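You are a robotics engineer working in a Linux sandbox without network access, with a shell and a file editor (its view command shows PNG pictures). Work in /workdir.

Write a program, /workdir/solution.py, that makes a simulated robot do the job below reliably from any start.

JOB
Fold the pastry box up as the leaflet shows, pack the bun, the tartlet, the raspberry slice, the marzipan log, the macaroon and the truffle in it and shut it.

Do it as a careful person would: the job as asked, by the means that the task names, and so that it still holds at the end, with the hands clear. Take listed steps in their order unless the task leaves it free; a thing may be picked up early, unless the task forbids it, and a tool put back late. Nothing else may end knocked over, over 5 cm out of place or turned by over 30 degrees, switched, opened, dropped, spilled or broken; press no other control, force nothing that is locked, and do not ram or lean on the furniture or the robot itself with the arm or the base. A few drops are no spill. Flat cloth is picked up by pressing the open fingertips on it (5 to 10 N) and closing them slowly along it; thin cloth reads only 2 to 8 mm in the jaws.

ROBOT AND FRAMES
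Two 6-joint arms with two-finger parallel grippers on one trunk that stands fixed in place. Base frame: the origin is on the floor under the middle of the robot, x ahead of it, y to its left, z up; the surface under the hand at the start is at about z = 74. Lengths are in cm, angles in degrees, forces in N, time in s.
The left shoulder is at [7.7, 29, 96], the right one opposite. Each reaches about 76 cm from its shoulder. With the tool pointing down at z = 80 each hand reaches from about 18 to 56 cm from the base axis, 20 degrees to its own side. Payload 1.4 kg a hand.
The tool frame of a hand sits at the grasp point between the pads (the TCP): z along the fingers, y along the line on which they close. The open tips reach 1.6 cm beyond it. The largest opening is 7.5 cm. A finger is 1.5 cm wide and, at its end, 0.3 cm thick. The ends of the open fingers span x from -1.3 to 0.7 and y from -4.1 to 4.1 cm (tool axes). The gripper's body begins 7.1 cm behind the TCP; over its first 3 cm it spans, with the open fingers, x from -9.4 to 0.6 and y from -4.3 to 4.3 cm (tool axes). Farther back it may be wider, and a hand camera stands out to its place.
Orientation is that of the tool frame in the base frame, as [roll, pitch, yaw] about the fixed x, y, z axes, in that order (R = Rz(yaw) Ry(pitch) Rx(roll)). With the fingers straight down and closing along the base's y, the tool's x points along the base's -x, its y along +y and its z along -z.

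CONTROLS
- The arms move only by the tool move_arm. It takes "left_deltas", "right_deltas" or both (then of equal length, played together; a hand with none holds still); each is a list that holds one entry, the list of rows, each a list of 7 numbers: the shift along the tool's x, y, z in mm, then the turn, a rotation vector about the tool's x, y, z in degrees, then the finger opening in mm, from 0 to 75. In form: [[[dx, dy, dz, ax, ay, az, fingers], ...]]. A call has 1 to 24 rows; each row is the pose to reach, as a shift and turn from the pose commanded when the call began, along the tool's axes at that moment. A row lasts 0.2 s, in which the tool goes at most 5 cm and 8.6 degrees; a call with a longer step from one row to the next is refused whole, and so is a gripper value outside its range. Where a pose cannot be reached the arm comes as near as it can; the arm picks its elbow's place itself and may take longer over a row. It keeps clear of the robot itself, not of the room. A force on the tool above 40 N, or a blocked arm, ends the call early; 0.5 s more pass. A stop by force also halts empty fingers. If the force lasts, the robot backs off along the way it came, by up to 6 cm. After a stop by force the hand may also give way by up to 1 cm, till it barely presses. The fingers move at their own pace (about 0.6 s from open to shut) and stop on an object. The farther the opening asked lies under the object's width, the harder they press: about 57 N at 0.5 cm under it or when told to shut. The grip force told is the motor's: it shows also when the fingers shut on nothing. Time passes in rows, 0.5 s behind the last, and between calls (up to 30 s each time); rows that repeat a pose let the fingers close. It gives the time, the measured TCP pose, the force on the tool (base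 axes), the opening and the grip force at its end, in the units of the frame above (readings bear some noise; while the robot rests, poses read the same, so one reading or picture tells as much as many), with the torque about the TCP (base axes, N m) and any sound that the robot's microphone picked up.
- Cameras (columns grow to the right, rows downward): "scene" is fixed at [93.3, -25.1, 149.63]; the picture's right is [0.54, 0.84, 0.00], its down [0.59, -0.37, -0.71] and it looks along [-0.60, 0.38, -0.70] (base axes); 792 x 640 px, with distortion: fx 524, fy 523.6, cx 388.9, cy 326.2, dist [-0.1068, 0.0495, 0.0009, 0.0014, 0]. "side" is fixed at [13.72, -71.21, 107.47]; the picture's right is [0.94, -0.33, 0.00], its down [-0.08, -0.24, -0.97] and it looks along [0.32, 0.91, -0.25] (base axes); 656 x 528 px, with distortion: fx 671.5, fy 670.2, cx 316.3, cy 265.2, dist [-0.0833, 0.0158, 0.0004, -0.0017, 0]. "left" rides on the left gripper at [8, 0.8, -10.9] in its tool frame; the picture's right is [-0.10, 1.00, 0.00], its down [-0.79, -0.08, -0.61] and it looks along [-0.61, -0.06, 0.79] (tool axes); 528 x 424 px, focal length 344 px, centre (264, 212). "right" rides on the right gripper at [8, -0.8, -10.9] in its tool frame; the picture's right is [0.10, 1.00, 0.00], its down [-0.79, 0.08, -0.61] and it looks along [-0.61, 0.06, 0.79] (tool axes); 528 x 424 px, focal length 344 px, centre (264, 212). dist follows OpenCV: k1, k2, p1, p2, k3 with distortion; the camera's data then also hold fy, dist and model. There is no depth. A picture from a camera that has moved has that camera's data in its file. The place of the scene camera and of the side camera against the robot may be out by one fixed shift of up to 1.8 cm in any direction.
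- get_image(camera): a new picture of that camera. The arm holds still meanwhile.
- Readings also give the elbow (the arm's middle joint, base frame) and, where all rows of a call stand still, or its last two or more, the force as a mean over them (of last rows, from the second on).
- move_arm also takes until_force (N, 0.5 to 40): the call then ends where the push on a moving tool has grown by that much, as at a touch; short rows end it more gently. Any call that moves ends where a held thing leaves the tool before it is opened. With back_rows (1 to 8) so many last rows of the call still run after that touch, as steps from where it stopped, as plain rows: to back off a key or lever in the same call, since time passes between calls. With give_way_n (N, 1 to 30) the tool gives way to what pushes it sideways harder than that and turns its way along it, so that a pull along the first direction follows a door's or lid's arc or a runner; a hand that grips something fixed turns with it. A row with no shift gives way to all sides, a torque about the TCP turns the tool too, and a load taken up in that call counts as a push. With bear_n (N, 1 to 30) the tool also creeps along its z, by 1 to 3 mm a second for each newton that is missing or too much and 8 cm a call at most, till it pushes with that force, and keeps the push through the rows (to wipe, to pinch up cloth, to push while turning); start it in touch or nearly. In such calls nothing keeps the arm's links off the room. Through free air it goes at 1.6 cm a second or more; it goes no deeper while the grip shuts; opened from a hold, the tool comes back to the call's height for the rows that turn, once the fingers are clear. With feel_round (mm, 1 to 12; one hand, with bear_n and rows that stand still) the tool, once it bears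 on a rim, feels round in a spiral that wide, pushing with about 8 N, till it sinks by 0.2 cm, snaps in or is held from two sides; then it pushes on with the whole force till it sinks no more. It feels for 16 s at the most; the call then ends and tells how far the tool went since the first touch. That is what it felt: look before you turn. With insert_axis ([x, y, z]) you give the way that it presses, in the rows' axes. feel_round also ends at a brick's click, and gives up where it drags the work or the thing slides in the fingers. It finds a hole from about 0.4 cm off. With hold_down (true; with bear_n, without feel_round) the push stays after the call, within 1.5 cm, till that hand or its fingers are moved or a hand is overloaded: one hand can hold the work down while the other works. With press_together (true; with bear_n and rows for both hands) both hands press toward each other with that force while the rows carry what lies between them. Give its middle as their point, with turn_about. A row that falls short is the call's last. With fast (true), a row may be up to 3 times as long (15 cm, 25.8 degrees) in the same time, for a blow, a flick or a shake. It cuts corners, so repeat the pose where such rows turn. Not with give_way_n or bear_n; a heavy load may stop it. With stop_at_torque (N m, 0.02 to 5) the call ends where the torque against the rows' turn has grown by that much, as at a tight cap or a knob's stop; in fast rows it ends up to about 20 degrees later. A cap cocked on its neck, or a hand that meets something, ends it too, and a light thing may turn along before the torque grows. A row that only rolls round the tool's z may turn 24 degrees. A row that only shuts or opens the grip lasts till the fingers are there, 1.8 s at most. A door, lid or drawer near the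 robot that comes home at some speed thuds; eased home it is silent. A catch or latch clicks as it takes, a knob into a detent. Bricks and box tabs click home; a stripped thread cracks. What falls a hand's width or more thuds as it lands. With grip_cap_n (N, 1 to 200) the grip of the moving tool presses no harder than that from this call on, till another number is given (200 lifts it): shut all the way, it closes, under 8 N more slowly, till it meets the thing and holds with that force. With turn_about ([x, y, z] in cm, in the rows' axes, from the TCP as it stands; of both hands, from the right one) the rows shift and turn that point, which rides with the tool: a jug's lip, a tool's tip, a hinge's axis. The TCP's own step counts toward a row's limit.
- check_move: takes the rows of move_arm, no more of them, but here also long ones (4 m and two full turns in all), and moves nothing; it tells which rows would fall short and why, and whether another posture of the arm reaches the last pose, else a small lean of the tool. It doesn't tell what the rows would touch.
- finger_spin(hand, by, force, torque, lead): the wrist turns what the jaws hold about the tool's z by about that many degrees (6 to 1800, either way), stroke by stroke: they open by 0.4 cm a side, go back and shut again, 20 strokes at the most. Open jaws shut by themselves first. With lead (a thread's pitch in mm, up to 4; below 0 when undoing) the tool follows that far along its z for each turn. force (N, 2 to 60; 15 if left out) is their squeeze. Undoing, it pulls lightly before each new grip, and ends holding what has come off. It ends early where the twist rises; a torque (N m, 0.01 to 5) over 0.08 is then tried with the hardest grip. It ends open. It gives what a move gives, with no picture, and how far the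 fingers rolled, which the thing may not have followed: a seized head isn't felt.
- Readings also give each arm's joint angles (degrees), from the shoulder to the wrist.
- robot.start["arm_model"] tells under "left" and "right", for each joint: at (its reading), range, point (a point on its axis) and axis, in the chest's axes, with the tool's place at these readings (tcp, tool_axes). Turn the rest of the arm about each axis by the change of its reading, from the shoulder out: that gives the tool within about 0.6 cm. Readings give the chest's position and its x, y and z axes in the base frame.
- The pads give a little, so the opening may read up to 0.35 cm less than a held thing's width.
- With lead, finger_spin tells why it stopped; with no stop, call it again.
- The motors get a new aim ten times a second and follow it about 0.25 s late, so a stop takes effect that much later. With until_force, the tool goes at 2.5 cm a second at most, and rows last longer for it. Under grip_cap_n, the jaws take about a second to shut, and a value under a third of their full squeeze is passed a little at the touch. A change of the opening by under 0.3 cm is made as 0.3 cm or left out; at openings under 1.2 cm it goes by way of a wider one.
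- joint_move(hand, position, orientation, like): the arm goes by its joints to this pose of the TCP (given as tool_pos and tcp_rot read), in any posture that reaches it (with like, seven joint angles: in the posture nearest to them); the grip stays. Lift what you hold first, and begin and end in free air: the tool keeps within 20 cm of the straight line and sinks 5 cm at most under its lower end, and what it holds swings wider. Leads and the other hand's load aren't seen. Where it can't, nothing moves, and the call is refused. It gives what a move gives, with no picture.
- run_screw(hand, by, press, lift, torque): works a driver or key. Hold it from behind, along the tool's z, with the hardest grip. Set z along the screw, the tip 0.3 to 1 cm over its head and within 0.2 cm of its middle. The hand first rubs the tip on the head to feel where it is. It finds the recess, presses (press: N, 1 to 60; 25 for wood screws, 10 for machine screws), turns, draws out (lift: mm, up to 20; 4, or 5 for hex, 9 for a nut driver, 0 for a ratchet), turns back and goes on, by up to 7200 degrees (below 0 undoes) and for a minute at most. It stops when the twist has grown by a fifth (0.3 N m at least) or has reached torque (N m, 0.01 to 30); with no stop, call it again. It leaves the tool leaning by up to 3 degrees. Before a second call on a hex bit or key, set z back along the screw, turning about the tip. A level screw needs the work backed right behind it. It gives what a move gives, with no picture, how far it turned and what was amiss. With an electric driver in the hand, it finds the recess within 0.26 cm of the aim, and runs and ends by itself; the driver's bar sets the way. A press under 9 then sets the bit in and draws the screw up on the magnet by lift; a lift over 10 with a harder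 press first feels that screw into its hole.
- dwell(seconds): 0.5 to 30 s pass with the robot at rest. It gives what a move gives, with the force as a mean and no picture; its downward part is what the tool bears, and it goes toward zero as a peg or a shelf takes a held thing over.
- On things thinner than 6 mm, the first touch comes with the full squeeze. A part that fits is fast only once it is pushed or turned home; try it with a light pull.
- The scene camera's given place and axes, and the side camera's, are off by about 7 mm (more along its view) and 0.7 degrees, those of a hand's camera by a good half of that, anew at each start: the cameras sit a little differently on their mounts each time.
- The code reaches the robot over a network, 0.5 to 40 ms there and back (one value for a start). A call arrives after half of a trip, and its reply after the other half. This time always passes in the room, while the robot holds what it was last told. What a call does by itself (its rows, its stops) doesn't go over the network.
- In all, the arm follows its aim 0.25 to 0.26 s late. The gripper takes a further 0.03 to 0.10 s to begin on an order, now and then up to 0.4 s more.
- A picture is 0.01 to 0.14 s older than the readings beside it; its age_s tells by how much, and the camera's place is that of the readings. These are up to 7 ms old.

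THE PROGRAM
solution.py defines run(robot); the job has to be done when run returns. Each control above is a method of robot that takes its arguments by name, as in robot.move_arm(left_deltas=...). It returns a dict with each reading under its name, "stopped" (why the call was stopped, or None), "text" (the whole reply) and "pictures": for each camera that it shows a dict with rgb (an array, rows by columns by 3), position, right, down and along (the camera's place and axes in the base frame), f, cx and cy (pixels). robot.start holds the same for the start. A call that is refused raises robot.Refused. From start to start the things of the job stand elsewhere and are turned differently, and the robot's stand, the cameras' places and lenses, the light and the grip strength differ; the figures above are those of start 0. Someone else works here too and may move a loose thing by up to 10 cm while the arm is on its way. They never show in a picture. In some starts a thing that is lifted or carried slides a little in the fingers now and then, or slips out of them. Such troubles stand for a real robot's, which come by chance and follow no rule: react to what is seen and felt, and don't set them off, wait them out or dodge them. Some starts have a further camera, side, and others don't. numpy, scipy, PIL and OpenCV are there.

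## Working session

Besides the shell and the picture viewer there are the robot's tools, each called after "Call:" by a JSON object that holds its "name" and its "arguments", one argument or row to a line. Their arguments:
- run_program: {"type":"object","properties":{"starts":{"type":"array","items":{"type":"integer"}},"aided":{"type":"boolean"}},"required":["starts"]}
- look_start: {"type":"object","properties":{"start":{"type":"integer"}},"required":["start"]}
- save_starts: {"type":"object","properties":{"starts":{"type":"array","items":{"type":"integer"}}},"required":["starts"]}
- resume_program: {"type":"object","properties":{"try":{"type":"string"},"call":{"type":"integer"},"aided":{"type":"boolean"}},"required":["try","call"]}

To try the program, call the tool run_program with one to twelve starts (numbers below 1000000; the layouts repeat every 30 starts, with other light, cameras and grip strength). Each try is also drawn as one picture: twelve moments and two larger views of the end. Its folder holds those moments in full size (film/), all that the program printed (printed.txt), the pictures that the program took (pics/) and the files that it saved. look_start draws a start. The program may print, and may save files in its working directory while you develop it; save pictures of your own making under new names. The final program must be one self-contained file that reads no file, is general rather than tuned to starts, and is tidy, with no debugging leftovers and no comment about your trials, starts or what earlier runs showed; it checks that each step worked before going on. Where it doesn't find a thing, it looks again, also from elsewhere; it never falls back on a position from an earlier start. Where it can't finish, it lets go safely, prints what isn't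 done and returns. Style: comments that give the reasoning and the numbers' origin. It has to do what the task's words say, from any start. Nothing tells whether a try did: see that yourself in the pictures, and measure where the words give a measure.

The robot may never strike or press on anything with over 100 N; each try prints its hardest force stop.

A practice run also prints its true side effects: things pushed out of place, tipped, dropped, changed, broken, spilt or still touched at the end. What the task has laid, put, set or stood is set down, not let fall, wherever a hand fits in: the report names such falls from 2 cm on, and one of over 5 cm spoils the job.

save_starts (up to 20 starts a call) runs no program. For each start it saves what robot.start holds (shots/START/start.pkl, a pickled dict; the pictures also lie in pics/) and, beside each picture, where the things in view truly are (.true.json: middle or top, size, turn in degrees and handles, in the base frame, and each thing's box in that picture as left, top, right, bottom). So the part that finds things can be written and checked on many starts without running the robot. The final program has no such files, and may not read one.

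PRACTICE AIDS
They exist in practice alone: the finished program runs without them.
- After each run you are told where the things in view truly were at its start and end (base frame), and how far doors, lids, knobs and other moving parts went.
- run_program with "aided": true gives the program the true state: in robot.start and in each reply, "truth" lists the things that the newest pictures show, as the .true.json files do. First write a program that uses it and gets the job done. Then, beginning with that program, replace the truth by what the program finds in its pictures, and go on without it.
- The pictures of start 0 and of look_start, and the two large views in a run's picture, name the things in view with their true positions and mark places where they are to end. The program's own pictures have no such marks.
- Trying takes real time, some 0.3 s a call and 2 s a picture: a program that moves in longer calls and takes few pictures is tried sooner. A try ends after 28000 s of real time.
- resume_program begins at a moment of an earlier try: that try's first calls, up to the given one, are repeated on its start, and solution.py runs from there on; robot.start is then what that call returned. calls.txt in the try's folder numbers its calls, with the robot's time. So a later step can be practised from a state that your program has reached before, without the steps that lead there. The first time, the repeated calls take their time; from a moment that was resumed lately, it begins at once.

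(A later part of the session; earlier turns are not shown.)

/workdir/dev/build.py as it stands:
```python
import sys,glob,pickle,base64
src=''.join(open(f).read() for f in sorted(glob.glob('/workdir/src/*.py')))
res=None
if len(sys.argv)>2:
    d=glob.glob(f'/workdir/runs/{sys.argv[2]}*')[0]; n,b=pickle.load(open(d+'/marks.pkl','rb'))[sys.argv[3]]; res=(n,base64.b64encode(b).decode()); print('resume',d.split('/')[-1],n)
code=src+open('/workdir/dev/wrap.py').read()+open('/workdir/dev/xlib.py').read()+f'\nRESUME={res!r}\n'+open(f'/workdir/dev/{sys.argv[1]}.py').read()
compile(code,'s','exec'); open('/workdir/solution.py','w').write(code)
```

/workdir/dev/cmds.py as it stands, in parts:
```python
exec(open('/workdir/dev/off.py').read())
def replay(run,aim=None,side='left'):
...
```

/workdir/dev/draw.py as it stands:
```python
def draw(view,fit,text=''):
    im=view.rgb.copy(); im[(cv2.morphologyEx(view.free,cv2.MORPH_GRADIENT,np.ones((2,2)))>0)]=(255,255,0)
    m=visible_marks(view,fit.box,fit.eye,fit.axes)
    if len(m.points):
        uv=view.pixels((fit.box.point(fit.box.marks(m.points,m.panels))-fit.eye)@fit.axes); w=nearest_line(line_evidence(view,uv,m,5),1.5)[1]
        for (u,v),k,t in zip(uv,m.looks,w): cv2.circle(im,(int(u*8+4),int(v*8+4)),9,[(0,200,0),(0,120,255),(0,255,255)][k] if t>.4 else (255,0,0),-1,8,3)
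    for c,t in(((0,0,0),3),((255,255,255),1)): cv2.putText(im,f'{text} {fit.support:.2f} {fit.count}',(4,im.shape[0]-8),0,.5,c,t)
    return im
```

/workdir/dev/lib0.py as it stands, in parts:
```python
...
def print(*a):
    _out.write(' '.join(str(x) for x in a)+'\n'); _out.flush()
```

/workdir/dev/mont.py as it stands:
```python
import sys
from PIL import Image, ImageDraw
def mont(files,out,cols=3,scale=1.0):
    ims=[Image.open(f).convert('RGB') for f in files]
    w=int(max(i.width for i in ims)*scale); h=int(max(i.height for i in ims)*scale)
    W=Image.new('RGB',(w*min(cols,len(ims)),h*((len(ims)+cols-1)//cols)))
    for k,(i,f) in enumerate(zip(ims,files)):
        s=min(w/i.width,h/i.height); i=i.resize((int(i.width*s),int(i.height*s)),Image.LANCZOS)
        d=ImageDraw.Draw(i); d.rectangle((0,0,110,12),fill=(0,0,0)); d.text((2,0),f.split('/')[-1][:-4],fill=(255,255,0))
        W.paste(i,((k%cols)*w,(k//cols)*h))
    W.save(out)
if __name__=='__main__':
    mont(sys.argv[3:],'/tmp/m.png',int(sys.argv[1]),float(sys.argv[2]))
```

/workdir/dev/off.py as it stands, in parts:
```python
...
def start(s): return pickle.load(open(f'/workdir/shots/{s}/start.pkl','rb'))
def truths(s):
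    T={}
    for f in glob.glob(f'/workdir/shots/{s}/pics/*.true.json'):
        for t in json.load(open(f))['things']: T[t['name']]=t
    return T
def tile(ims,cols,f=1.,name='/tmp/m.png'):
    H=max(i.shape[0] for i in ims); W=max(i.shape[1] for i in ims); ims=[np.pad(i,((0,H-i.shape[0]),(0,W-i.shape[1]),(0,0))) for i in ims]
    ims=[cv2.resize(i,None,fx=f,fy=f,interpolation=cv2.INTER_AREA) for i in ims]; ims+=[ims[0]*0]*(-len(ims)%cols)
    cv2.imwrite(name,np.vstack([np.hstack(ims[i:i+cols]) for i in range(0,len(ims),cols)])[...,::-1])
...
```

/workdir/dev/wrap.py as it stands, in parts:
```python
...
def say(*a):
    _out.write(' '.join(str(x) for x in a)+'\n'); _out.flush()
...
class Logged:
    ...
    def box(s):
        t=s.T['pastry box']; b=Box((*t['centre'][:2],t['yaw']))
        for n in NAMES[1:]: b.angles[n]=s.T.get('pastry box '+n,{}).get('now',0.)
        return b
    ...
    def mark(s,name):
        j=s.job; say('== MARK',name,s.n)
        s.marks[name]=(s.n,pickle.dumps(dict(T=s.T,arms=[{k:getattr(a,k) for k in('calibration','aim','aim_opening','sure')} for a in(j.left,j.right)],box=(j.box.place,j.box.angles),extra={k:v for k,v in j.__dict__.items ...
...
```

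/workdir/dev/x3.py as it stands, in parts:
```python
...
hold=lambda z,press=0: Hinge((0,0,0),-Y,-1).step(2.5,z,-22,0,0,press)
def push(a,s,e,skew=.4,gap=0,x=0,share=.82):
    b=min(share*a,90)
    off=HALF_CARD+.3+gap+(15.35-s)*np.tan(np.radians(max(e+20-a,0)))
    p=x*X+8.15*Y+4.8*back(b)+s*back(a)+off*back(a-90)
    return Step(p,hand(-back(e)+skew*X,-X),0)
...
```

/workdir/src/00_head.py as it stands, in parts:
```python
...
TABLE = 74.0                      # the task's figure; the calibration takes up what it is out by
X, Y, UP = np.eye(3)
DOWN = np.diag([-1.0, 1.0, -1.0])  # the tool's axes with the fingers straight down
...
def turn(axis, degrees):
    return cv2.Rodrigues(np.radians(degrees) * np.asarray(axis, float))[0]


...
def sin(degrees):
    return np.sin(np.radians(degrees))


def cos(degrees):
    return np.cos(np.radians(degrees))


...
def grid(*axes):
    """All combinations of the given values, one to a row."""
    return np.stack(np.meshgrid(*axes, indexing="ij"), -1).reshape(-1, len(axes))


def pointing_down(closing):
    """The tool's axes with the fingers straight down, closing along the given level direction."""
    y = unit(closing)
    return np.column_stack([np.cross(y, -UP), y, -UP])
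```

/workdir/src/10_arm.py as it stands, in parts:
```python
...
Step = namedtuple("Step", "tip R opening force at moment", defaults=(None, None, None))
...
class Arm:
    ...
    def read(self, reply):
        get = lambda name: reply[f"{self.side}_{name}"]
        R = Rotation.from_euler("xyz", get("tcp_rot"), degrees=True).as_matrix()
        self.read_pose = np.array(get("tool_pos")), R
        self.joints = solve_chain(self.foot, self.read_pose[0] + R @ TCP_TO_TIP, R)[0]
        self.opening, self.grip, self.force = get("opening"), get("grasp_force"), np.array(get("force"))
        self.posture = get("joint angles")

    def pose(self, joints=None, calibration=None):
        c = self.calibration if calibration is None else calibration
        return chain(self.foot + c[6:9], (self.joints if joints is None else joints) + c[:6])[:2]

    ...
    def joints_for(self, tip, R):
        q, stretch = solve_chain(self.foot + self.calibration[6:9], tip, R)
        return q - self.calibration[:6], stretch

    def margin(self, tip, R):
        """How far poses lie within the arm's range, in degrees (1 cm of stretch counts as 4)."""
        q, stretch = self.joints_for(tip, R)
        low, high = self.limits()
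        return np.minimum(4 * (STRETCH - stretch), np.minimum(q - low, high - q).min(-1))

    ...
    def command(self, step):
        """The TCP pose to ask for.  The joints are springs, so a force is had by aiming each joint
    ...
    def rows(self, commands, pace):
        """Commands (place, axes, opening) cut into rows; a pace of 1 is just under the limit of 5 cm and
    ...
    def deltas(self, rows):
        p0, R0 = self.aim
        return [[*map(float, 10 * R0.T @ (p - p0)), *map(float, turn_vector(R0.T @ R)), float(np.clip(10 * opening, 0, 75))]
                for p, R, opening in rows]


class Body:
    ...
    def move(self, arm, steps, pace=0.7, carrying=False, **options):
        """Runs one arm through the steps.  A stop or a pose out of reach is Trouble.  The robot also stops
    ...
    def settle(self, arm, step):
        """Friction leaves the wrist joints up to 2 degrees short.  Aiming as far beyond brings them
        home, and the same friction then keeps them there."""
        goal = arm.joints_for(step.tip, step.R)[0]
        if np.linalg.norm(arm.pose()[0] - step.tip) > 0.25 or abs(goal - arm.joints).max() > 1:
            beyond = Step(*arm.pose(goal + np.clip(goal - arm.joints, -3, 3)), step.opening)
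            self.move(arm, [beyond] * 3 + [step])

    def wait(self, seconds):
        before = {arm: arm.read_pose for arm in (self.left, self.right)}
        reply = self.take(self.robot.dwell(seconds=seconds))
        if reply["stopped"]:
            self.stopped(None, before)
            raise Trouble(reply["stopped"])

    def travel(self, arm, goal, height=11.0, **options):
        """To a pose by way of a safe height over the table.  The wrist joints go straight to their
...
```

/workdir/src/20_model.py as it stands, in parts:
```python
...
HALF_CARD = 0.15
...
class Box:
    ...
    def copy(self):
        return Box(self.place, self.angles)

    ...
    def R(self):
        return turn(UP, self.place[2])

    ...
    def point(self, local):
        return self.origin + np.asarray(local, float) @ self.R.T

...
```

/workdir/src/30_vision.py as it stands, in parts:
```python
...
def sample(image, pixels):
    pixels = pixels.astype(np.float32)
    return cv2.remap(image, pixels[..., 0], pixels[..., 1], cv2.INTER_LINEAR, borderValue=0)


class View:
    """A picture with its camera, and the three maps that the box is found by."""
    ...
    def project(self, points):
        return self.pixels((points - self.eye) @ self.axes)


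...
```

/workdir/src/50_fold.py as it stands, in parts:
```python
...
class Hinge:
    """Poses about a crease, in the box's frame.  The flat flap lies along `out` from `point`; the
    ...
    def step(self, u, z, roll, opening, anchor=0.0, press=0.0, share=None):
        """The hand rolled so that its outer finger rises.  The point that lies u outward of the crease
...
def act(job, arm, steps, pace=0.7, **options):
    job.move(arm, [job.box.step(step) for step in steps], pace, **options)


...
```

View /tmp/m.png

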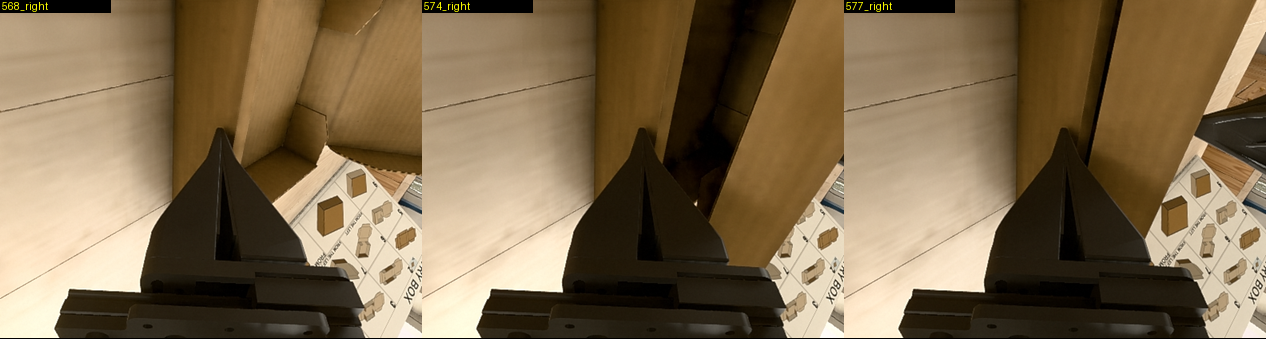

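```bash
cd /workdir; cat dev/x4.py > dev/x3.py; cat >> dev/x3.py <<'E'
def main(job):
    L=job.left; R=job.right; r=job.robot
    P=lambda a,s,e,**k: push(a,s,e,.5,**k)
    stop=lambda y,z: Hinge((0,0,0),-Y,-1).step(-y,z,-45,0,0,0)
    act(job,L,[P(168,9,60)],.15)
    act(job,R,[stop(-10,4.5),stop(-9.5,6.9)],.3); act(job,R,[stop(-6.4,6.9)],.15); r.get_image(camera='right')
    act(job,L,[P(174,9,60)],.15); act(job,R,[stop(-6.5,5.7)],.15); act(job,L,[P(179,9,60)],.15); r.get_image(camera='right')
    act(job,R,[stop(-9.5,6.5)],.15)
    for a in (185,192): act(job,L,[P(a,9,60)],.15)
    r.get_image(camera='right'); job.wait(8); r.mark('shut')
    act(job,L,[P(185,9,60),P(178,9,60)],.15); act(job,L,[P(178,9,60,gap=5)],.15)
    for k in range(3): job.wait(8)
    r.get_image(camera='right')
E
python dev/build.py x3 056 near
```

```text
resume 056_start13 499
```

Call:
{"name": "resume_program", "arguments": {
  "try": "056_start13",
  "call": 499,
  "aided": true
}}

```text
start 13: the program ran to its end; ended at 1207 s after 19 calls; force stops 0; side effects: none; picture: runs/057_start13/film.png
truly, at the start (base frame, cm): pastry box middle [45.7, 24.9, 74.1], turned -1.0 degrees; bun middle [53.2, -25.6, 75.8], turned 120.0 degrees; pastry box inside top [45.7, 25.0, 74.3], turned -1.0 degrees; tartlet middle [48.4, -17.3, 75.6], turned 120.0 degrees; raspberry slice middle [60.6, -21.3, 75.7], turned 120.0 degrees; marzipan log middle [55.7, -13.0, 75.9], turned 120.0 degrees; macaroon middle [67.9, -17.0, 75.9], turned 120.0 degrees; truffle middle [63.1, -8.7, 75.9], turned 120.0 degrees; pastry box left front ear middle [33.9, 14.4, 74.1], turned to -0.0 degrees (shut 90.0, open 0.0); pastry box inner wall middle [45.3, 8.9, 74.1], turned to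 -0.0 degrees (shut 90.0, open 0.0); pastry box wall top middle [45.3, 11.5, 74.1], turned to -0.0 degrees (shut 90.0, open 0.0); pastry box front wall middle [45.4, 14.3, 74.1], turned to -0.0 degrees (shut 90.0, open 0.0); pastry box left side middle [34.1, 25.2, 74.1], turned to 0.0 degrees (shut 90.0, open 0.0); pastry box right front ear middle [57.0, 13.8, 74.1], turned to -0.0 degrees (shut 90.0, open 0.0); pastry box left back ear middle [34.4, 35.7, 74.1], turned to 0.0 degrees (shut 90.0, open 0.0); pastry box right side middle [57.2, 24.6, 74.1], turned to 0.0 degrees (shut 90.0, open 0.0)
truly, at the end (base frame, cm): pastry box middle [35.1, 20.0, 74.1], turned -1.0 degrees; bun middle [53.2, -25.6, 75.8], turned 120.0 degrees; tartlet middle [48.4, -17.3, 75.6], turned 120.0 degrees; raspberry slice middle [60.6, -21.3, 75.7], turned 120.0 degrees; marzipan log middle [55.7, -13.0, 75.9], turned 120.0 degrees; macaroon middle [67.9, -17.0, 75.9], turned 120.0 degrees; truffle middle [63.1, -8.7, 75.9], turned 120.0 degrees; pastry box wall top middle [35.1, 12.1, 79.0], turned to 81.6 degrees (shut 90.0, open 0.0); pastry box front wall middle [35.1, 11.8, 76.6], turned to 89.5 degrees (shut 90.0, open 0.0); pastry box lid flap middle [35.1, 13.0, 77.2], turned to 87.6 degrees (shut 90.0, open 0.0); pastry box inner wall middle [35.1, 12.5, 76.7], turned to 97.4 degrees (shut 90.0, open 0.0); pastry box lid middle [35.1, 20.7, 79.0], turned to 91.9 degrees (shut 90.0, open 0.0); pastry box left lid wing middle [26.4, 20.5, 77.2], turned to 90.3 degrees (shut 90.0, open 0.0); pastry box back wall middle [35.2, 28.3, 76.6], turned to 87.3 degrees (shut 90.0, open 0.0); pastry box left side middle [26.0, 20.1, 76.6], turned to 90.0 degrees (shut 90.0, open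 0.0); pastry box right lid wing middle [43.8, 20.3, 77.2], turned to 90.3 degrees (shut 90.0, open 0.0)
truly, parts that move: pastry box left front ear turns from 90 (shut) to 0 (open) degrees: -0 at the start, -0 to -0 on the way, -0 at the end; pastry box inner wall turns from 90 (shut) to 0 (open) degrees: -0 at the start, -0 to 97.6 on the way, 97.4 at the end; pastry box wall top turns from 90 (shut) to 0 (open) degrees: -0 at the start, -0 to 81.6 on the way, 81.6 at the end; pastry box front wall turns from 90 (shut) to 0 (open) degrees: -0 at the start, -0 to 89.5 on the way, 89.5 at the end; pastry box left side turns from 90 (shut) to 0 (open) degrees: 0 at the start, 0 to 90.1 on the way, 90 at the end; pastry box right front ear turns from 90 (shut) to 0 (open) degrees: -0 at the start, -0 to -0 on the way, -0 at the end; pastry box left back ear turns from 90 (shut) to 0 (open) degrees: 0 at the start, 0 to 90.9 on the way, 90.9 at the end; pastry box right side turns from 90 (shut) to 0 (open) degrees: 0 at the start, 0 to 88.9 on the way, 88.8 at the end
```

```bash
cd /workdir; cat runs/057*/out.txt | cut -c1-220;  python dev/mont.py 4 0.7 runs/057*/pics/*right.png
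```

```text
500 l 0.5,-0.2,7.50 z27,-27 o0.00 g44 f-1,2,4 F=90 T=82 I=98 B=90 L=73 LF=81 rS=89 rFE=90 rBE=90 rW=90 lS=90 lFE=90 lBE=91 lW=90 @35.0,19.9,0.0 t0
501 r 0.1,-9.5,6.37 z-0,45 o0.00 g45 f-1,-0,-4
502 r 0.2,-7.0,6.78 z0,44 o0.00 g44 f-3,-4,1 B=90 L=74 LF=98
504 l 0.5,-0.8,6.56 z28,-27 o0.00 g45 f0,2,3 L=80 LF=96 @35.0,20.3,0.0 t0
505 r 0.2,-7.2,5.64 z0,44 o0.00 g45 f-0,-2,1
506 l 0.5,-1.0,5.75 z27,-27 o0.00 g44 f-1,1,3 L=86 LF=93
508 r 0.0,-9.8,6.14 z-0,45 o0.00 g45 f5,5,-2
509 l 0.5,-1.0,4.80 z27,-27 o0.00 g44 f-3,1,4 B=90 L=91 LF=89
510 l 0.5,-1.0,4.59 z29,-27 o0.00 g45 f-1,3,7 L=92 LF=88 @35.7,19.9,-1.0 t0
512 l 0.5,-1.0,4.59 z29,-27 o0.00 g44 f-2,1,7
== MARK shut 512
513 l 0.0,-0.9,5.34 z27,-26 o0.00 g44 f2,2,-5 B=87 LF=88 @35.1,20.0,-1.0 t0
514 l -0.1,-0.7,10.35 z27,-26 o0.00 g45 f-0,-1,-3
515 l -0.0,-0.7,10.46 z27,-26 o0.00 g44 f0,-0,-2
516 l -0.0,-0.7,10.48 z27,-26 o0.00 g44 f0,-0,-1
517 l 0.0,-0.7,10.51 z27,-26 o0.00 g44 f0,-0,-1
```

View /tmp/m.png

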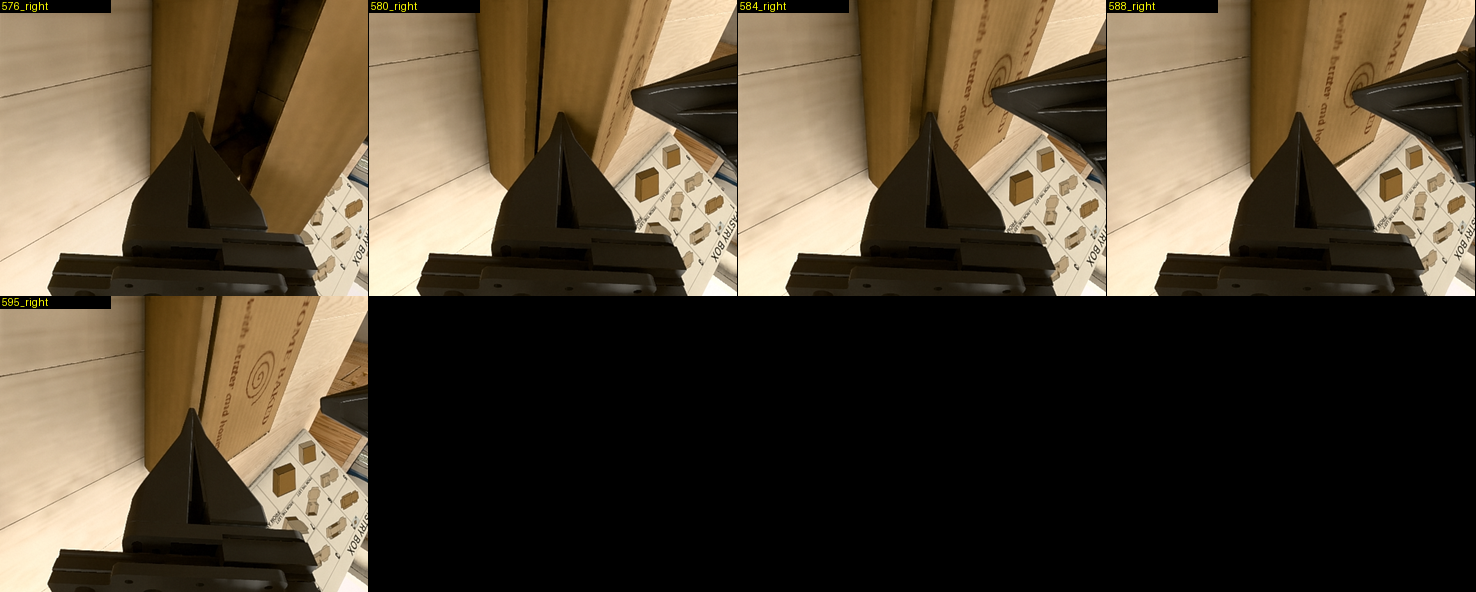

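```bash
cd /workdir; cp dev/x3.py dev/x_shut057.py
cat > /tmp/a.py <<'E'
exec(open('/workdir/dev/off.py').read())
ims=[]
G=grid(np.arange(85,5,-.4),np.arange(80,-50,-.4),[TABLE])
for s in range(15):
    st=start(s); v=View(st['pictures']['scene']); uv=v.project(G).reshape(200,325,2); im=sample(v.rgb,uv).copy()
    cv2.putText(im,str(s),(3,14),0,.5,(255,0,0),1)
    for x in (20,40,60):
        for y in (-20,0,20,40,60): cv2.circle(im,(int((80-y)/.4),int((85-x)/.4)),1,(0,0,255),-1)
    ims.append(im)
tile(ims,5)
E
python /tmp/a.py
```

```text
(no output)
```

View /tmp/m.png

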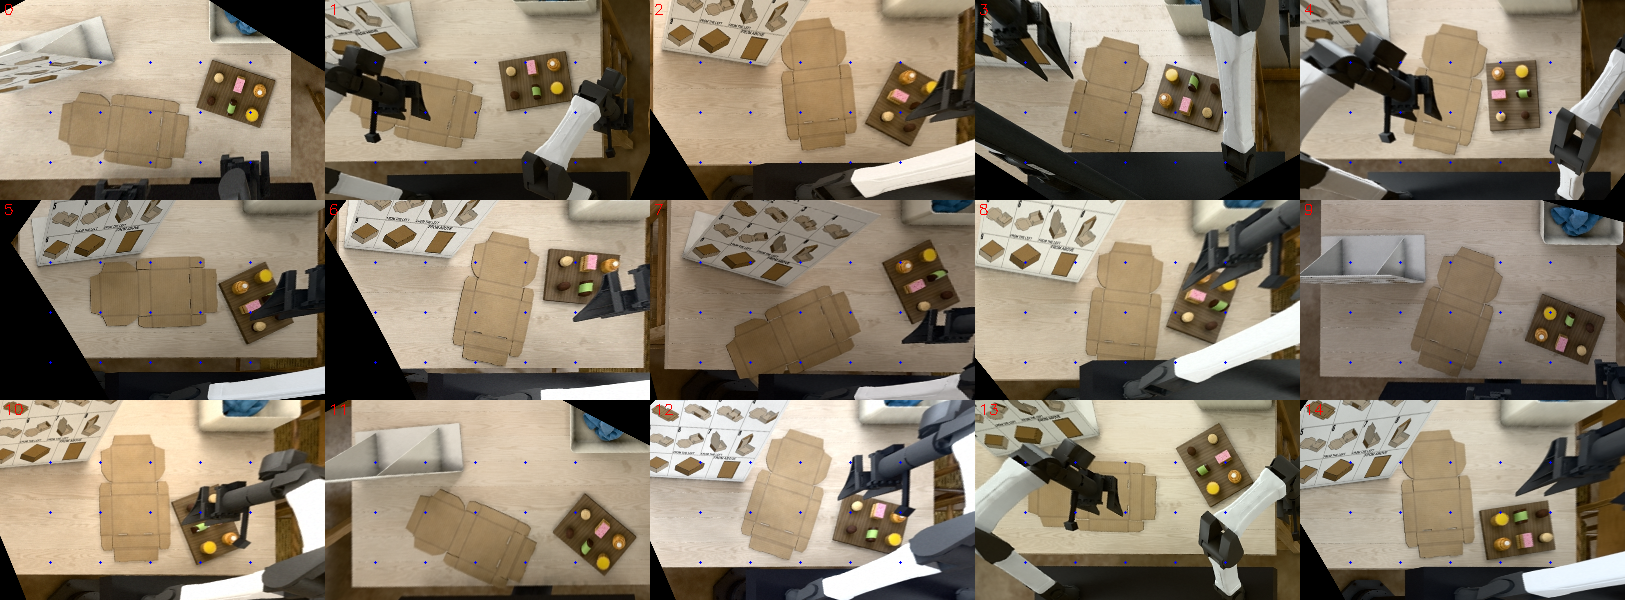

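```bash
cd /workdir; sed -i 's/range(15)/range(15,30)/; s/tile(ims,5)/tile(ims,5,name="\/tmp\/m2.png")/' /tmp/a.py; python /tmp/a.py
```

```text
(no output)
```

View /tmp/m2.png

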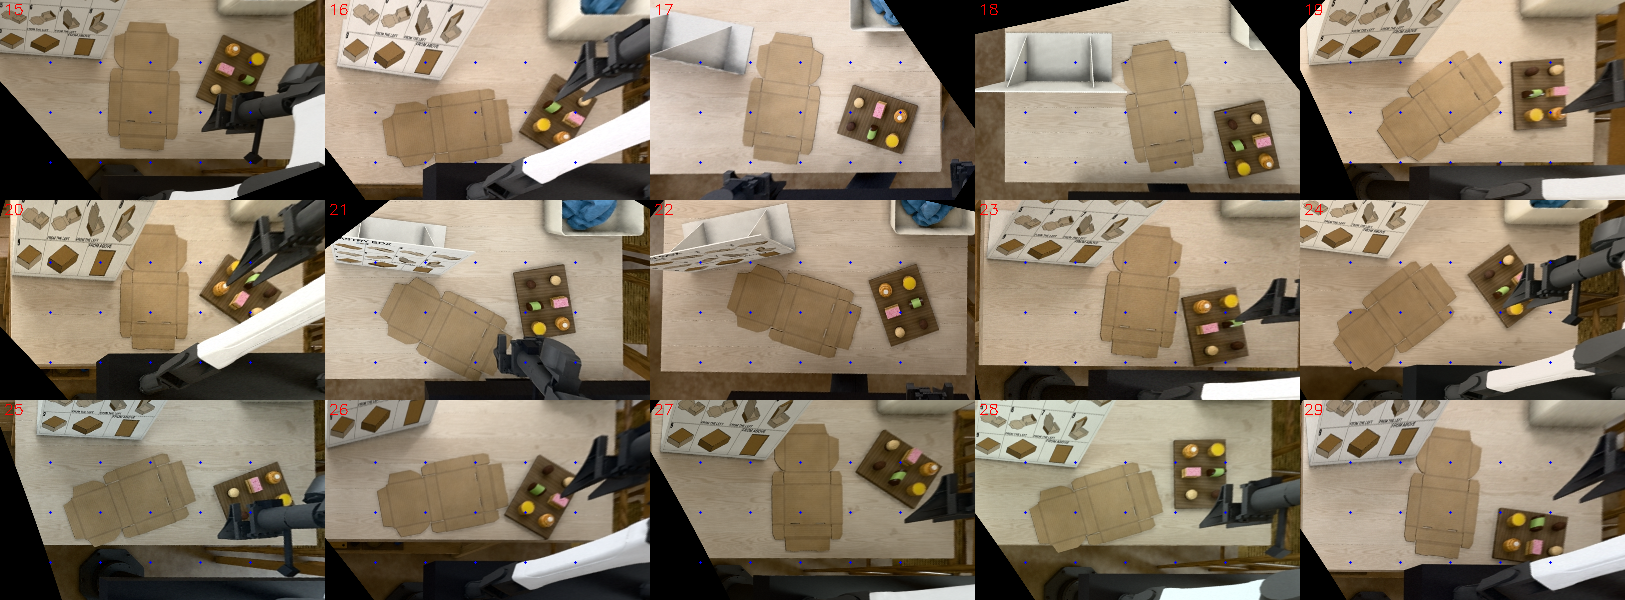

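```bash
cd /workdir; cat > /tmp/a.py <<'E'
exec(open('/workdir/dev/off.py').read())
ims=[]
for s in (0,4,7,10,12,22):
    st=start(s); ims.append(st['pictures']['right']['rgb'])
tile(ims,3)
for s in range(30):
    T=truths(s); b=T.get('pastry board'); P=np.array([T[n]['centre'][:2] for n in ('bun','tartlet','raspberry slice','marzipan log','macaroon','truffle') if n in T]); d=np.linalg.norm(P-[6,-30],axis=1)
    print(s,b and (b['centre'][:2],b['yaw'],b['size']),len(P),d.min().round(),d.max().round(),'xmin',P[:,0].min(),[T[n]['yaw'] for n in ('raspberry slice','marzipan log') if n in T])
E
python /tmp/a.py
```

```text
0 ([47.2, -13.8], 162.0, [20.0, 27.0, 0.8]) 6 35.0 54.0 xmin 40.0 [162.0, 162.0]
1 None 6 47.0 61.0 xmin 47.8 [-172.0, -172.0]
2 ([41.4, -19.4], -117.0, [20.0, 27.0, 0.8]) 6 28.0 46.0 xmin 31.7 [-117.0, -117.0]
3 None 6 37.0 56.0 xmin 38.6 [-17.0, -17.0]
4 ([47.8, -4.1], -86.0, [20.0, 27.0, 0.8]) 6 39.0 59.0 xmin 39.0 [-86.0, -86.0]
5 ([44.6, -20.6], -64.0, [20.0, 27.0, 0.8]) 6 31.0 49.0 xmin 34.9 [-64.0, -64.0]
6 None 6 42.0 56.0 xmin 47.6 [174.0, 174.0]
7 None 6 38.0 57.0 xmin 43.3 [-63.0, -63.0]
8 ([42.4, -8.7], -111.0, [20.0, 27.0, 0.8]) 6 33.0 51.0 xmin 32.8 [-111.0, -111.0]
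9 ([33.7, -25.4], -20.0, [20.0, 27.0, 0.8]) 6 20.0 37.0 xmin 26.3 [-20.0, -20.0]
10 None 6 32.0 51.0 xmin 28.4 [112.0, 112.0]
11 ([33.6, -28.4], 140.0, [20.0, 27.0, 0.8]) 6 18.0 37.0 xmin 24.4 [140.0, 140.0]
12 None 6 26.0 45.0 xmin 28.3 [166.0, 166.0]
13 None 6 44.0 63.0 xmin 48.4 [120.0, 120.0]
14 ([33.3, -6.6], 9.0, [20.0, 27.0, 0.8]) 6 28.0 45.0 xmin 27.3 [9.0, 9.0]
15 None 6 44.0 63.0 xmin 46.2 [-114.0, -114.0]
16 None 6 29.0 46.0 xmin 30.2 [59.0, 59.0]
17 ([39.2, -11.3], 162.0, [20.0, 27.0, 0.8]) 6 29.0 48.0 xmin 32.0 [162.0, 162.0]
18 ([31.0, -26.6], 103.0, [20.0, 27.0, 0.8]) 6 17.0 34.0 xmin 21.6 [103.0, 103.0]
19 ([44.9, -13.0], 94.0, [20.0, 27.0, 0.8]) 6 33.0 52.0 xmin 36.1 [94.0, 94.0]
20 ([46.0, -19.4], -35.0, [20.0, 27.0, 0.8]) 6 32.0 51.0 xmin 37.2 [-35.0, -35.0]
21 None 6 35.0 54.0 xmin 33.8 [99.0, 99.0]
22 ([45.3, -20.9], -70.0, [20.0, 27.0, 0.8]) 6 32.0 49.0 xmin 35.7 [-70.0, -70.0]
23 ([33.4, -9.0], -78.0, [20.0, 27.0, 0.8]) 6 25.0 44.0 xmin 24.1 [-78.0, -78.0]
24 None 6 44.0 61.0 xmin 40.7 [127.0, 127.0]
25 ([47.2, -21.0], -159.0, [20.0, 27.0, 0.8]) 6 37.0 49.0 xmin 39.7 [-159.0, -159.0]
26 ([44.7, -7.3], 61.0, [20.0, 27.0, 0.8]) 6 37.0 54.0 xmin 34.9 [61.0, 61.0]
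27 None 6 44.0 63.0 xmin 49.5 [147.0, 147.0]
28 None 6 45.0 65.0 xmin 47.3 [-89.0, -89.0]
29 ([31.3, -11.3], -7.0, [20.0, 27.0, 0.8]) 6 22.0 41.0 xmin 25.5 [-7.0, -7.0]
```

View /tmp/m.png

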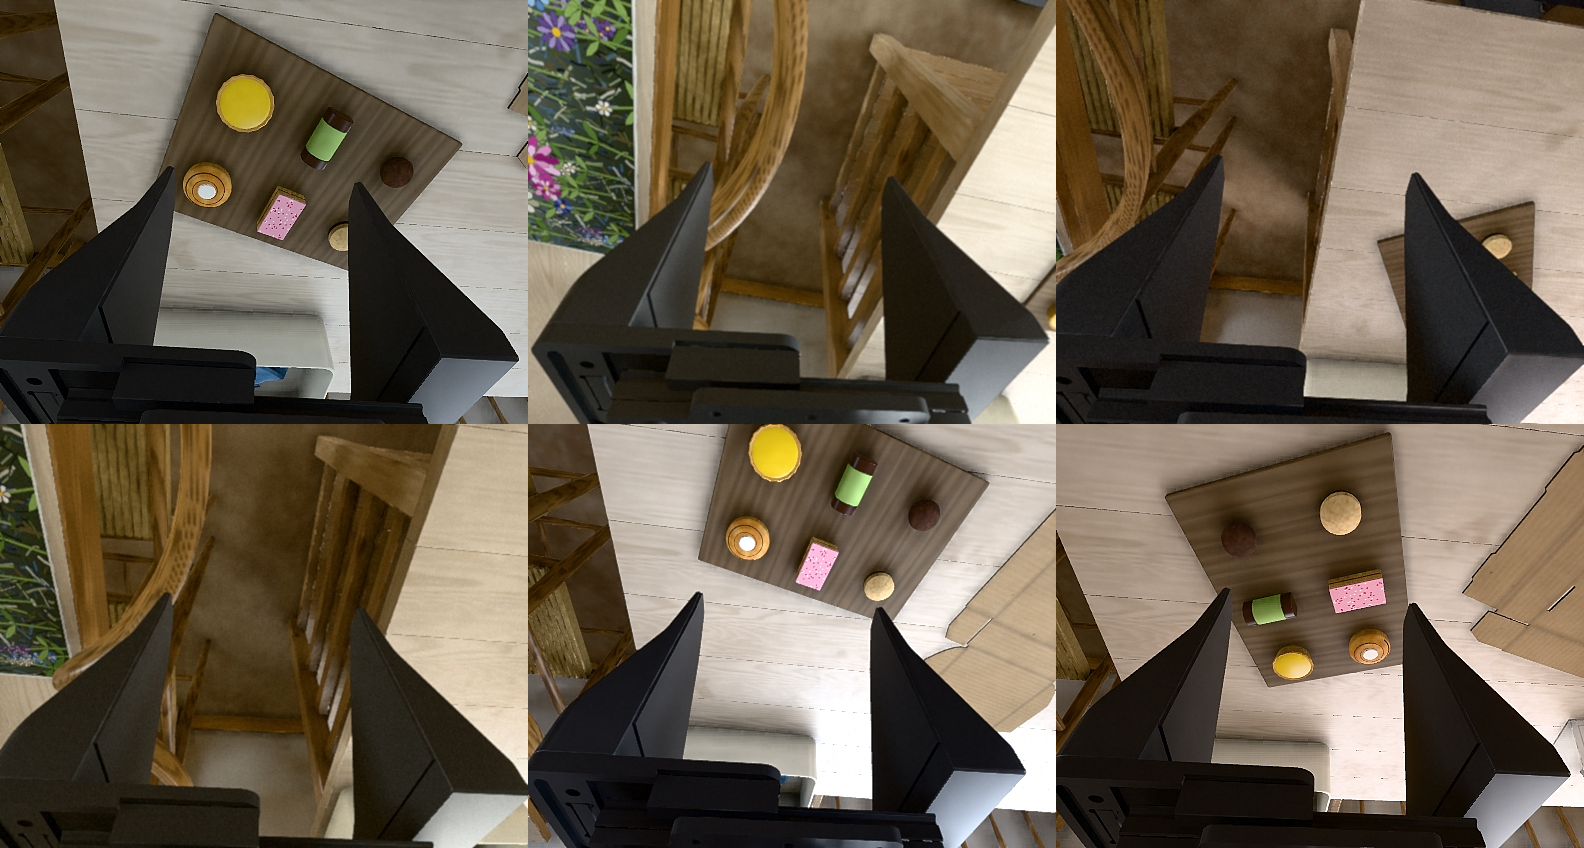

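```bash
cd /workdir; cat dev/x4.py > dev/x3.py; cat >> dev/x3.py <<'E'
def main(job):
    L=job.left; R=job.right; r=job.robot
    act(job,R,[hold(3),hold(10)],.4); job.box=r.box()
    def gp(c,heading,lean,o,up=0):
        d=turn(UP,heading)@X; side=np.cross(UP,d); Rr=turn(side,-lean)@pointing_down(side)
        return Step(c+up*UP+Rr@np.array([.15,0,.45]),Rr,o)
    slots={'bun':(-4.3,3.4),'tartlet':(-4.3,-3.2),'raspberry slice':(0.9,-3.2),'marzipan log':(0.6,3.4),'macaroon':(4.9,3.4),'truffle':(5.2,-3.2)}
    r.get_image(camera='scene')
    for n,sl in slots.items():
        t=r.T[n]; c=np.array(t['centre']); w=t['size'][1]; h=t['size'][2]; rad=np.degrees(np.arctan2(c[1]+30,c[0]-6))
        hd=rad
        if t['size'][0]!=w:
            hd=rad+(t['yaw']-rad+90)%180-90
            if R.margin(*gp(c,hd,26,7,5)[:2])<2: hd=rad+(t['yaw']-rad)%180-90; w=t['size'][0]
        lean=next(l for l in (22,26,30,34,38) if R.margin(*gp(c,hd,l,7,5)[:2])>3)
        say('==',n,round(hd-rad),lean,w)
        job.travel(R,gp(c,hd,lean,7.5,5),height=9,grip_cap_n=200); job.settle(R,gp(c,hd,lean,7.5,5)); r.get_image(camera='right')
        o=min(w+2.2,7.5)
        job.move(R,[gp(c,hd,lean,o,1),gp(c,hd,lean,o)],.3); say('  err',R.pose()[0]-gp(c,hd,lean,o).tip)
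        job.move(R,[gp(c,hd,lean,0)],grip_cap_n=3.5)
        job.move(R,[gp(c,hd,lean,0,4.5)],.4,carrying=True); r.get_image(camera='right'); say('  held',np.array(r.T[n]['centre'])-c,r.T[n]['tilt'])
        g=job.box.point([*sl,HALF_CARD+h/2]); h2=job.box.place[2]+90; l2=next(l for l in range(max(lean-10,22),40,2) if R.margin(*gp(g,h2,l,0,6)[:2])>3)
        job.travel(R,gp(g,h2,l2,0,6.2),height=7,carrying=True); job.settle(R,gp(g,h2,l2,0,6.2)); r.get_image(camera='right')
        job.move(R,[gp(g,h2,l2,0,1),gp(g,h2,l2,0,-.1)],.25,carrying=True); say('  err',R.pose()[0]-gp(g,h2,l2,o).tip,np.array(r.T[n]['centre'])-g,r.T[n]['tilt'])
        o=R.opening+.7
        job.move(R,[gp(g,h2,l2,o,-.1)]*4); job.move(R,[gp(g,h2,l2,o,7)],.3); r.get_image(camera='right'); say('  put',np.array(r.T[n]['centre'])-g,r.T[n]['tilt'])
    r.mark('packed'); r.verbose=False
    rng=np.random.default_rng(0); rows=[]
    job.travel(L,Step(np.array([30,32,100.]),DOWN,7.5),height=26); job.travel(R,Step(np.array([30,-30,92.]),DOWN,7.5),height=16)
    job.travel(L,Step(np.array([24,48,90.]),DOWN,7.5),height=26)
    while len(rows)<260:
        tip=np.array([rng.uniform(15,32),rng.uniform(5,55),rng.uniform(66,82)]); a=rng.uniform(0,360)
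        Rr=turn(np.array([cos(a),sin(a),0]),rng.uniform(0,35))@turn(UP,rng.uniform(-150,150))@DOWN
        if L.margin(tip,Rr)<3: continue
        d=L.deltas([(*L.command(Step(np.array([34,tip[1],90.]),Rr,7.5)),7.5),(*L.command(Step(tip,Rr,7.5)),7.5)])
        try: txt=r.r.check_move(left_deltas=[d])['text']
        except Exception as e: txt='EXC '+str(e)
        rows.append((L.joints_for(tip,Rr)[0],txt))
    pickle.dump(rows,open('checks.pkl','wb'))
E
python dev/build.py x3 056 up
```

```text
resume 056_start13 491
```

Call:
{"name": "resume_program", "arguments": {
  "try": "056_start13",
  "call": 491,
  "aided": true
}}

```text
start 13: the program ran to its end; ended at 1296 s after 350 calls; force stops 0; side effects: bun was let fall 4 cm into its place; picture: runs/058_start13/film.png
truly, at the start (base frame, cm): pastry box middle [45.7, 24.9, 74.1], turned -1.0 degrees; bun middle [53.2, -25.6, 75.8], turned 120.0 degrees; pastry box inside top [45.7, 25.0, 74.3], turned -1.0 degrees; tartlet middle [48.4, -17.3, 75.6], turned 120.0 degrees; raspberry slice middle [60.6, -21.3, 75.7], turned 120.0 degrees; marzipan log middle [55.7, -13.0, 75.9], turned 120.0 degrees; macaroon middle [67.9, -17.0, 75.9], turned 120.0 degrees; truffle middle [63.1, -8.7, 75.9], turned 120.0 degrees; pastry box left front ear middle [33.9, 14.4, 74.1], turned to -0.0 degrees (shut 90.0, open 0.0); pastry box inner wall middle [45.3, 8.9, 74.1], turned to -0.0 degrees (shut 90.0, open 0.0); pastry box wall top middle [45.3, 11.5, 74.1], turned to -0.0 degrees (shut 90.0, open 0.0); pastry box front wall middle [45.4, 14.3, 74.1], turned to -0.0 degrees (shut 90.0, open 0.0); pastry box left side middle [34.1, 25.2, 74.1], turned to 0.0 degrees (shut 90.0, open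 0.0); pastry box right front ear middle [57.0, 13.8, 74.1], turned to -0.0 degrees (shut 90.0, open 0.0); pastry box left back ear middle [34.4, 35.7, 74.1], turned to 0.0 degrees (shut 90.0, open 0.0); pastry box right side middle [57.2, 24.6, 74.1], turned to 0.0 degrees (shut 90.0, open 0.0)
truly, at the end (base frame, cm): pastry box middle [34.9, 19.9, 74.1], turned 0.0 degrees; bun middle [30.1, 22.0, 75.3], turned -154.0 degrees; pastry box inside top [34.9, 20.1, 74.3], turned 0.0 degrees; tartlet middle [30.7, 16.1, 75.1], turned -167.0 degrees; raspberry slice middle [35.6, 16.8, 75.2], turned -93.0 degrees; marzipan log middle [35.5, 23.4, 75.4], turned -90.0 degrees; macaroon middle [39.8, 22.8, 75.4], turned -162.0 degrees; truffle middle [40.1, 16.5, 75.4], turned -171.0 degrees; pastry box lid flap middle [34.9, 40.1, 90.6], turned to 81.4 degrees (shut 90.0, open 0.0); pastry box left lid wing middle [26.2, 35.3, 84.7], turned to 90.3 degrees (shut 90.0, open 0.0); pastry box lid middle [34.9, 36.5, 83.3], turned to 7.7 degrees (shut 90.0, open 0.0); pastry box right lid wing middle [43.6, 35.3, 84.7], turned to 90.4 degrees (shut 90.0, open 0.0); pastry box left back ear middle [28.5, 27.7, 76.5], turned to 90.8 degrees (shut 90.0, open 0.0); pastry box back wall middle [34.9, 29.9, 75.8], turned to 42.7 degrees (shut 90.0, open 0.0); pastry box right back ear middle [41.4, 27.7, 76.6], turned to 90.4 degrees (shut 90.0, open 0.0); pastry box left side middle [25.8, 19.9, 76.6], turned to 90.0 degrees (shut 90.0, open 0.0)
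truly, parts that move: pastry box left front ear turns from 90 (shut) to 0 (open) degrees: -0 at the start, -0 to -0 on the way, -0 at the end; pastry box inner wall turns from 90 (shut) to 0 (open) degrees: -0 at the start, -0 to 97.6 on the way, 97.5 at the end; pastry box wall top turns from 90 (shut) to 0 (open) degrees: -0 at the start, -0 to 81.6 on the way, 81.6 at the end; pastry box front wall turns from 90 (shut) to 0 (open) degrees: -0 at the start, -0 to 89.5 on the way, 89.5 at the end; pastry box left side turns from 90 (shut) to 0 (open) degrees: 0 at the start, 0 to 90.1 on the way, 90 at the end; pastry box right front ear turns from 90 (shut) to 0 (open) degrees: -0 at the start, -0 to -0 on the way, -0 at the end; pastry box left back ear turns from 90 (shut) to 0 (open) degrees: 0 at the start, 0 to 90.9 on the way, 90.8 at the end; pastry box right side turns from 90 (shut) to 0 (open) degrees: 0 at the start, 0 to 88.9 on the way, 88.8 at the end
```

```bash
cd /workdir; cat runs/058*/out.txt | cut -c1-160 | sed 's/^\([0-9]*\) r [^o]*o/\1 o/' | head -70;  python dev/mont.py 4 0.7 $(ls runs/058*/pics/*right.png | sed -n '1,4p;17,24p')
```

```text
492 o0.00 g44 f7,6,-1 F=90 T=82 I=98 L=8 LF=81 rS=89 rFE=90 rBE=90 rW=90 lS=90 lFE=90 lBE=91 lW=90 @34.9,19.9,0.0 t0
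== bun 0 22 5.0
494 o7.50 g0 f2,0,2 B=43
495 o7.50 g0 f7,-0,-1
497 o7.19 g0 f-1,-1,2
  err [ 0.18 -0.    0.38]
498 o4.37 g4 f0,-0,0
499 o3.91 g5 f-1,0,-1
  held [-0.4  0.   3.7] 1
501 o3.91 g6 f-3,-5,-1
502 o3.91 g6 f-0,-1,0
504 o3.91 g5 f0,0,1
  err [-0.06 -0.09  0.42] [-0.2 -0.5  0.1] 2
505 o4.62 g1 f0,0,1
506 o4.62 g1 f-2,-3,-2
  put [-0.3 -0.9  5.7] 1
== tartlet 0 22 5.0
508 o7.50 g0 f1,-0,1
509 o7.50 g0 f-2,-0,-1
511 o7.19 g0 f0,0,1
  err [ 0.11 -0.11  0.1 ]
512 o4.59 g4 f0,-0,1
513 o4.65 g8 f1,0,-2
  held [-0.4 -0.2  3.8] 1
515 o4.65 g8 f0,-1,-0
516 o4.65 g8 f-0,-1,-0
518 o4.65 g7 f1,1,1
  err [ 0.08 -0.11  0.23] [ 0.1 -0.6  0.1] 1
519 o5.36 g0 f0,-1,1
520 o5.36 g0 f0,-1,-2
  put [ 0.1 -0.6 -0. ] 0
== raspberry slice -69 26 3.2
522 o7.47 g0 f-10,-6,-1
523 o7.47 g0 f-14,-4,-1
524 o7.47 g0 f-14,-4,-2
526 o5.36 g0 f-13,-4,1
  err [ 0.12 -0.02  0.35]
527 o2.64 g6 f3,1,0
528 o2.64 g6 f2,-0,-1
  held [-0.2  0.   3.6] 0
530 o2.64 g6 f-2,-2,-1
531 o2.64 g5 f-4,-6,-2
533 o2.64 g6 f3,5,1
  err [0.14 0.22 0.21] [0.2 0.2 0.1] 2
534 o3.32 g0 f-1,-1,1
535 o3.32 g0 f-3,-5,-2
  put [-0.2  0.1  0. ] 0
== marzipan log -79 22 2.6
537 o7.50 g0 f11,5,0
538 o7.50 g0 f-4,-3,-1
540 o4.80 g0 f-1,-0,2
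  err [0.02 0.12 0.52]
541 o2.45 g7 f1,1,0
542 o2.45 g8 f-2,-0,-2
  held [-0.1  0.   3.8] 1
544 o2.45 g8 f-3,-4,-1
545 o2.45 g8 f-5,-7,-1
547 o2.45 g6 f2,3,1
  err [0.05 0.08 0.44] [0.  0.  0.4] 8
548 o3.16 g0 f-1,-2,1
549 o3.16 g0 f2,3,-1
  put [0.  0.1 0. ] 0
== macaroon 0 34 3.8
551 o7.47 g0 f15,2,-1
552 o7.47 g0 f10,2,0
554 o5.98 g0 f-4,-2,1
  err [ 0.13 -0.09  0.36]
555 o3.63 g3 f0,-0,1
556 o3.63 g3 f0,1,-1
  held [-0.5 -0.3  3.7] 1
```

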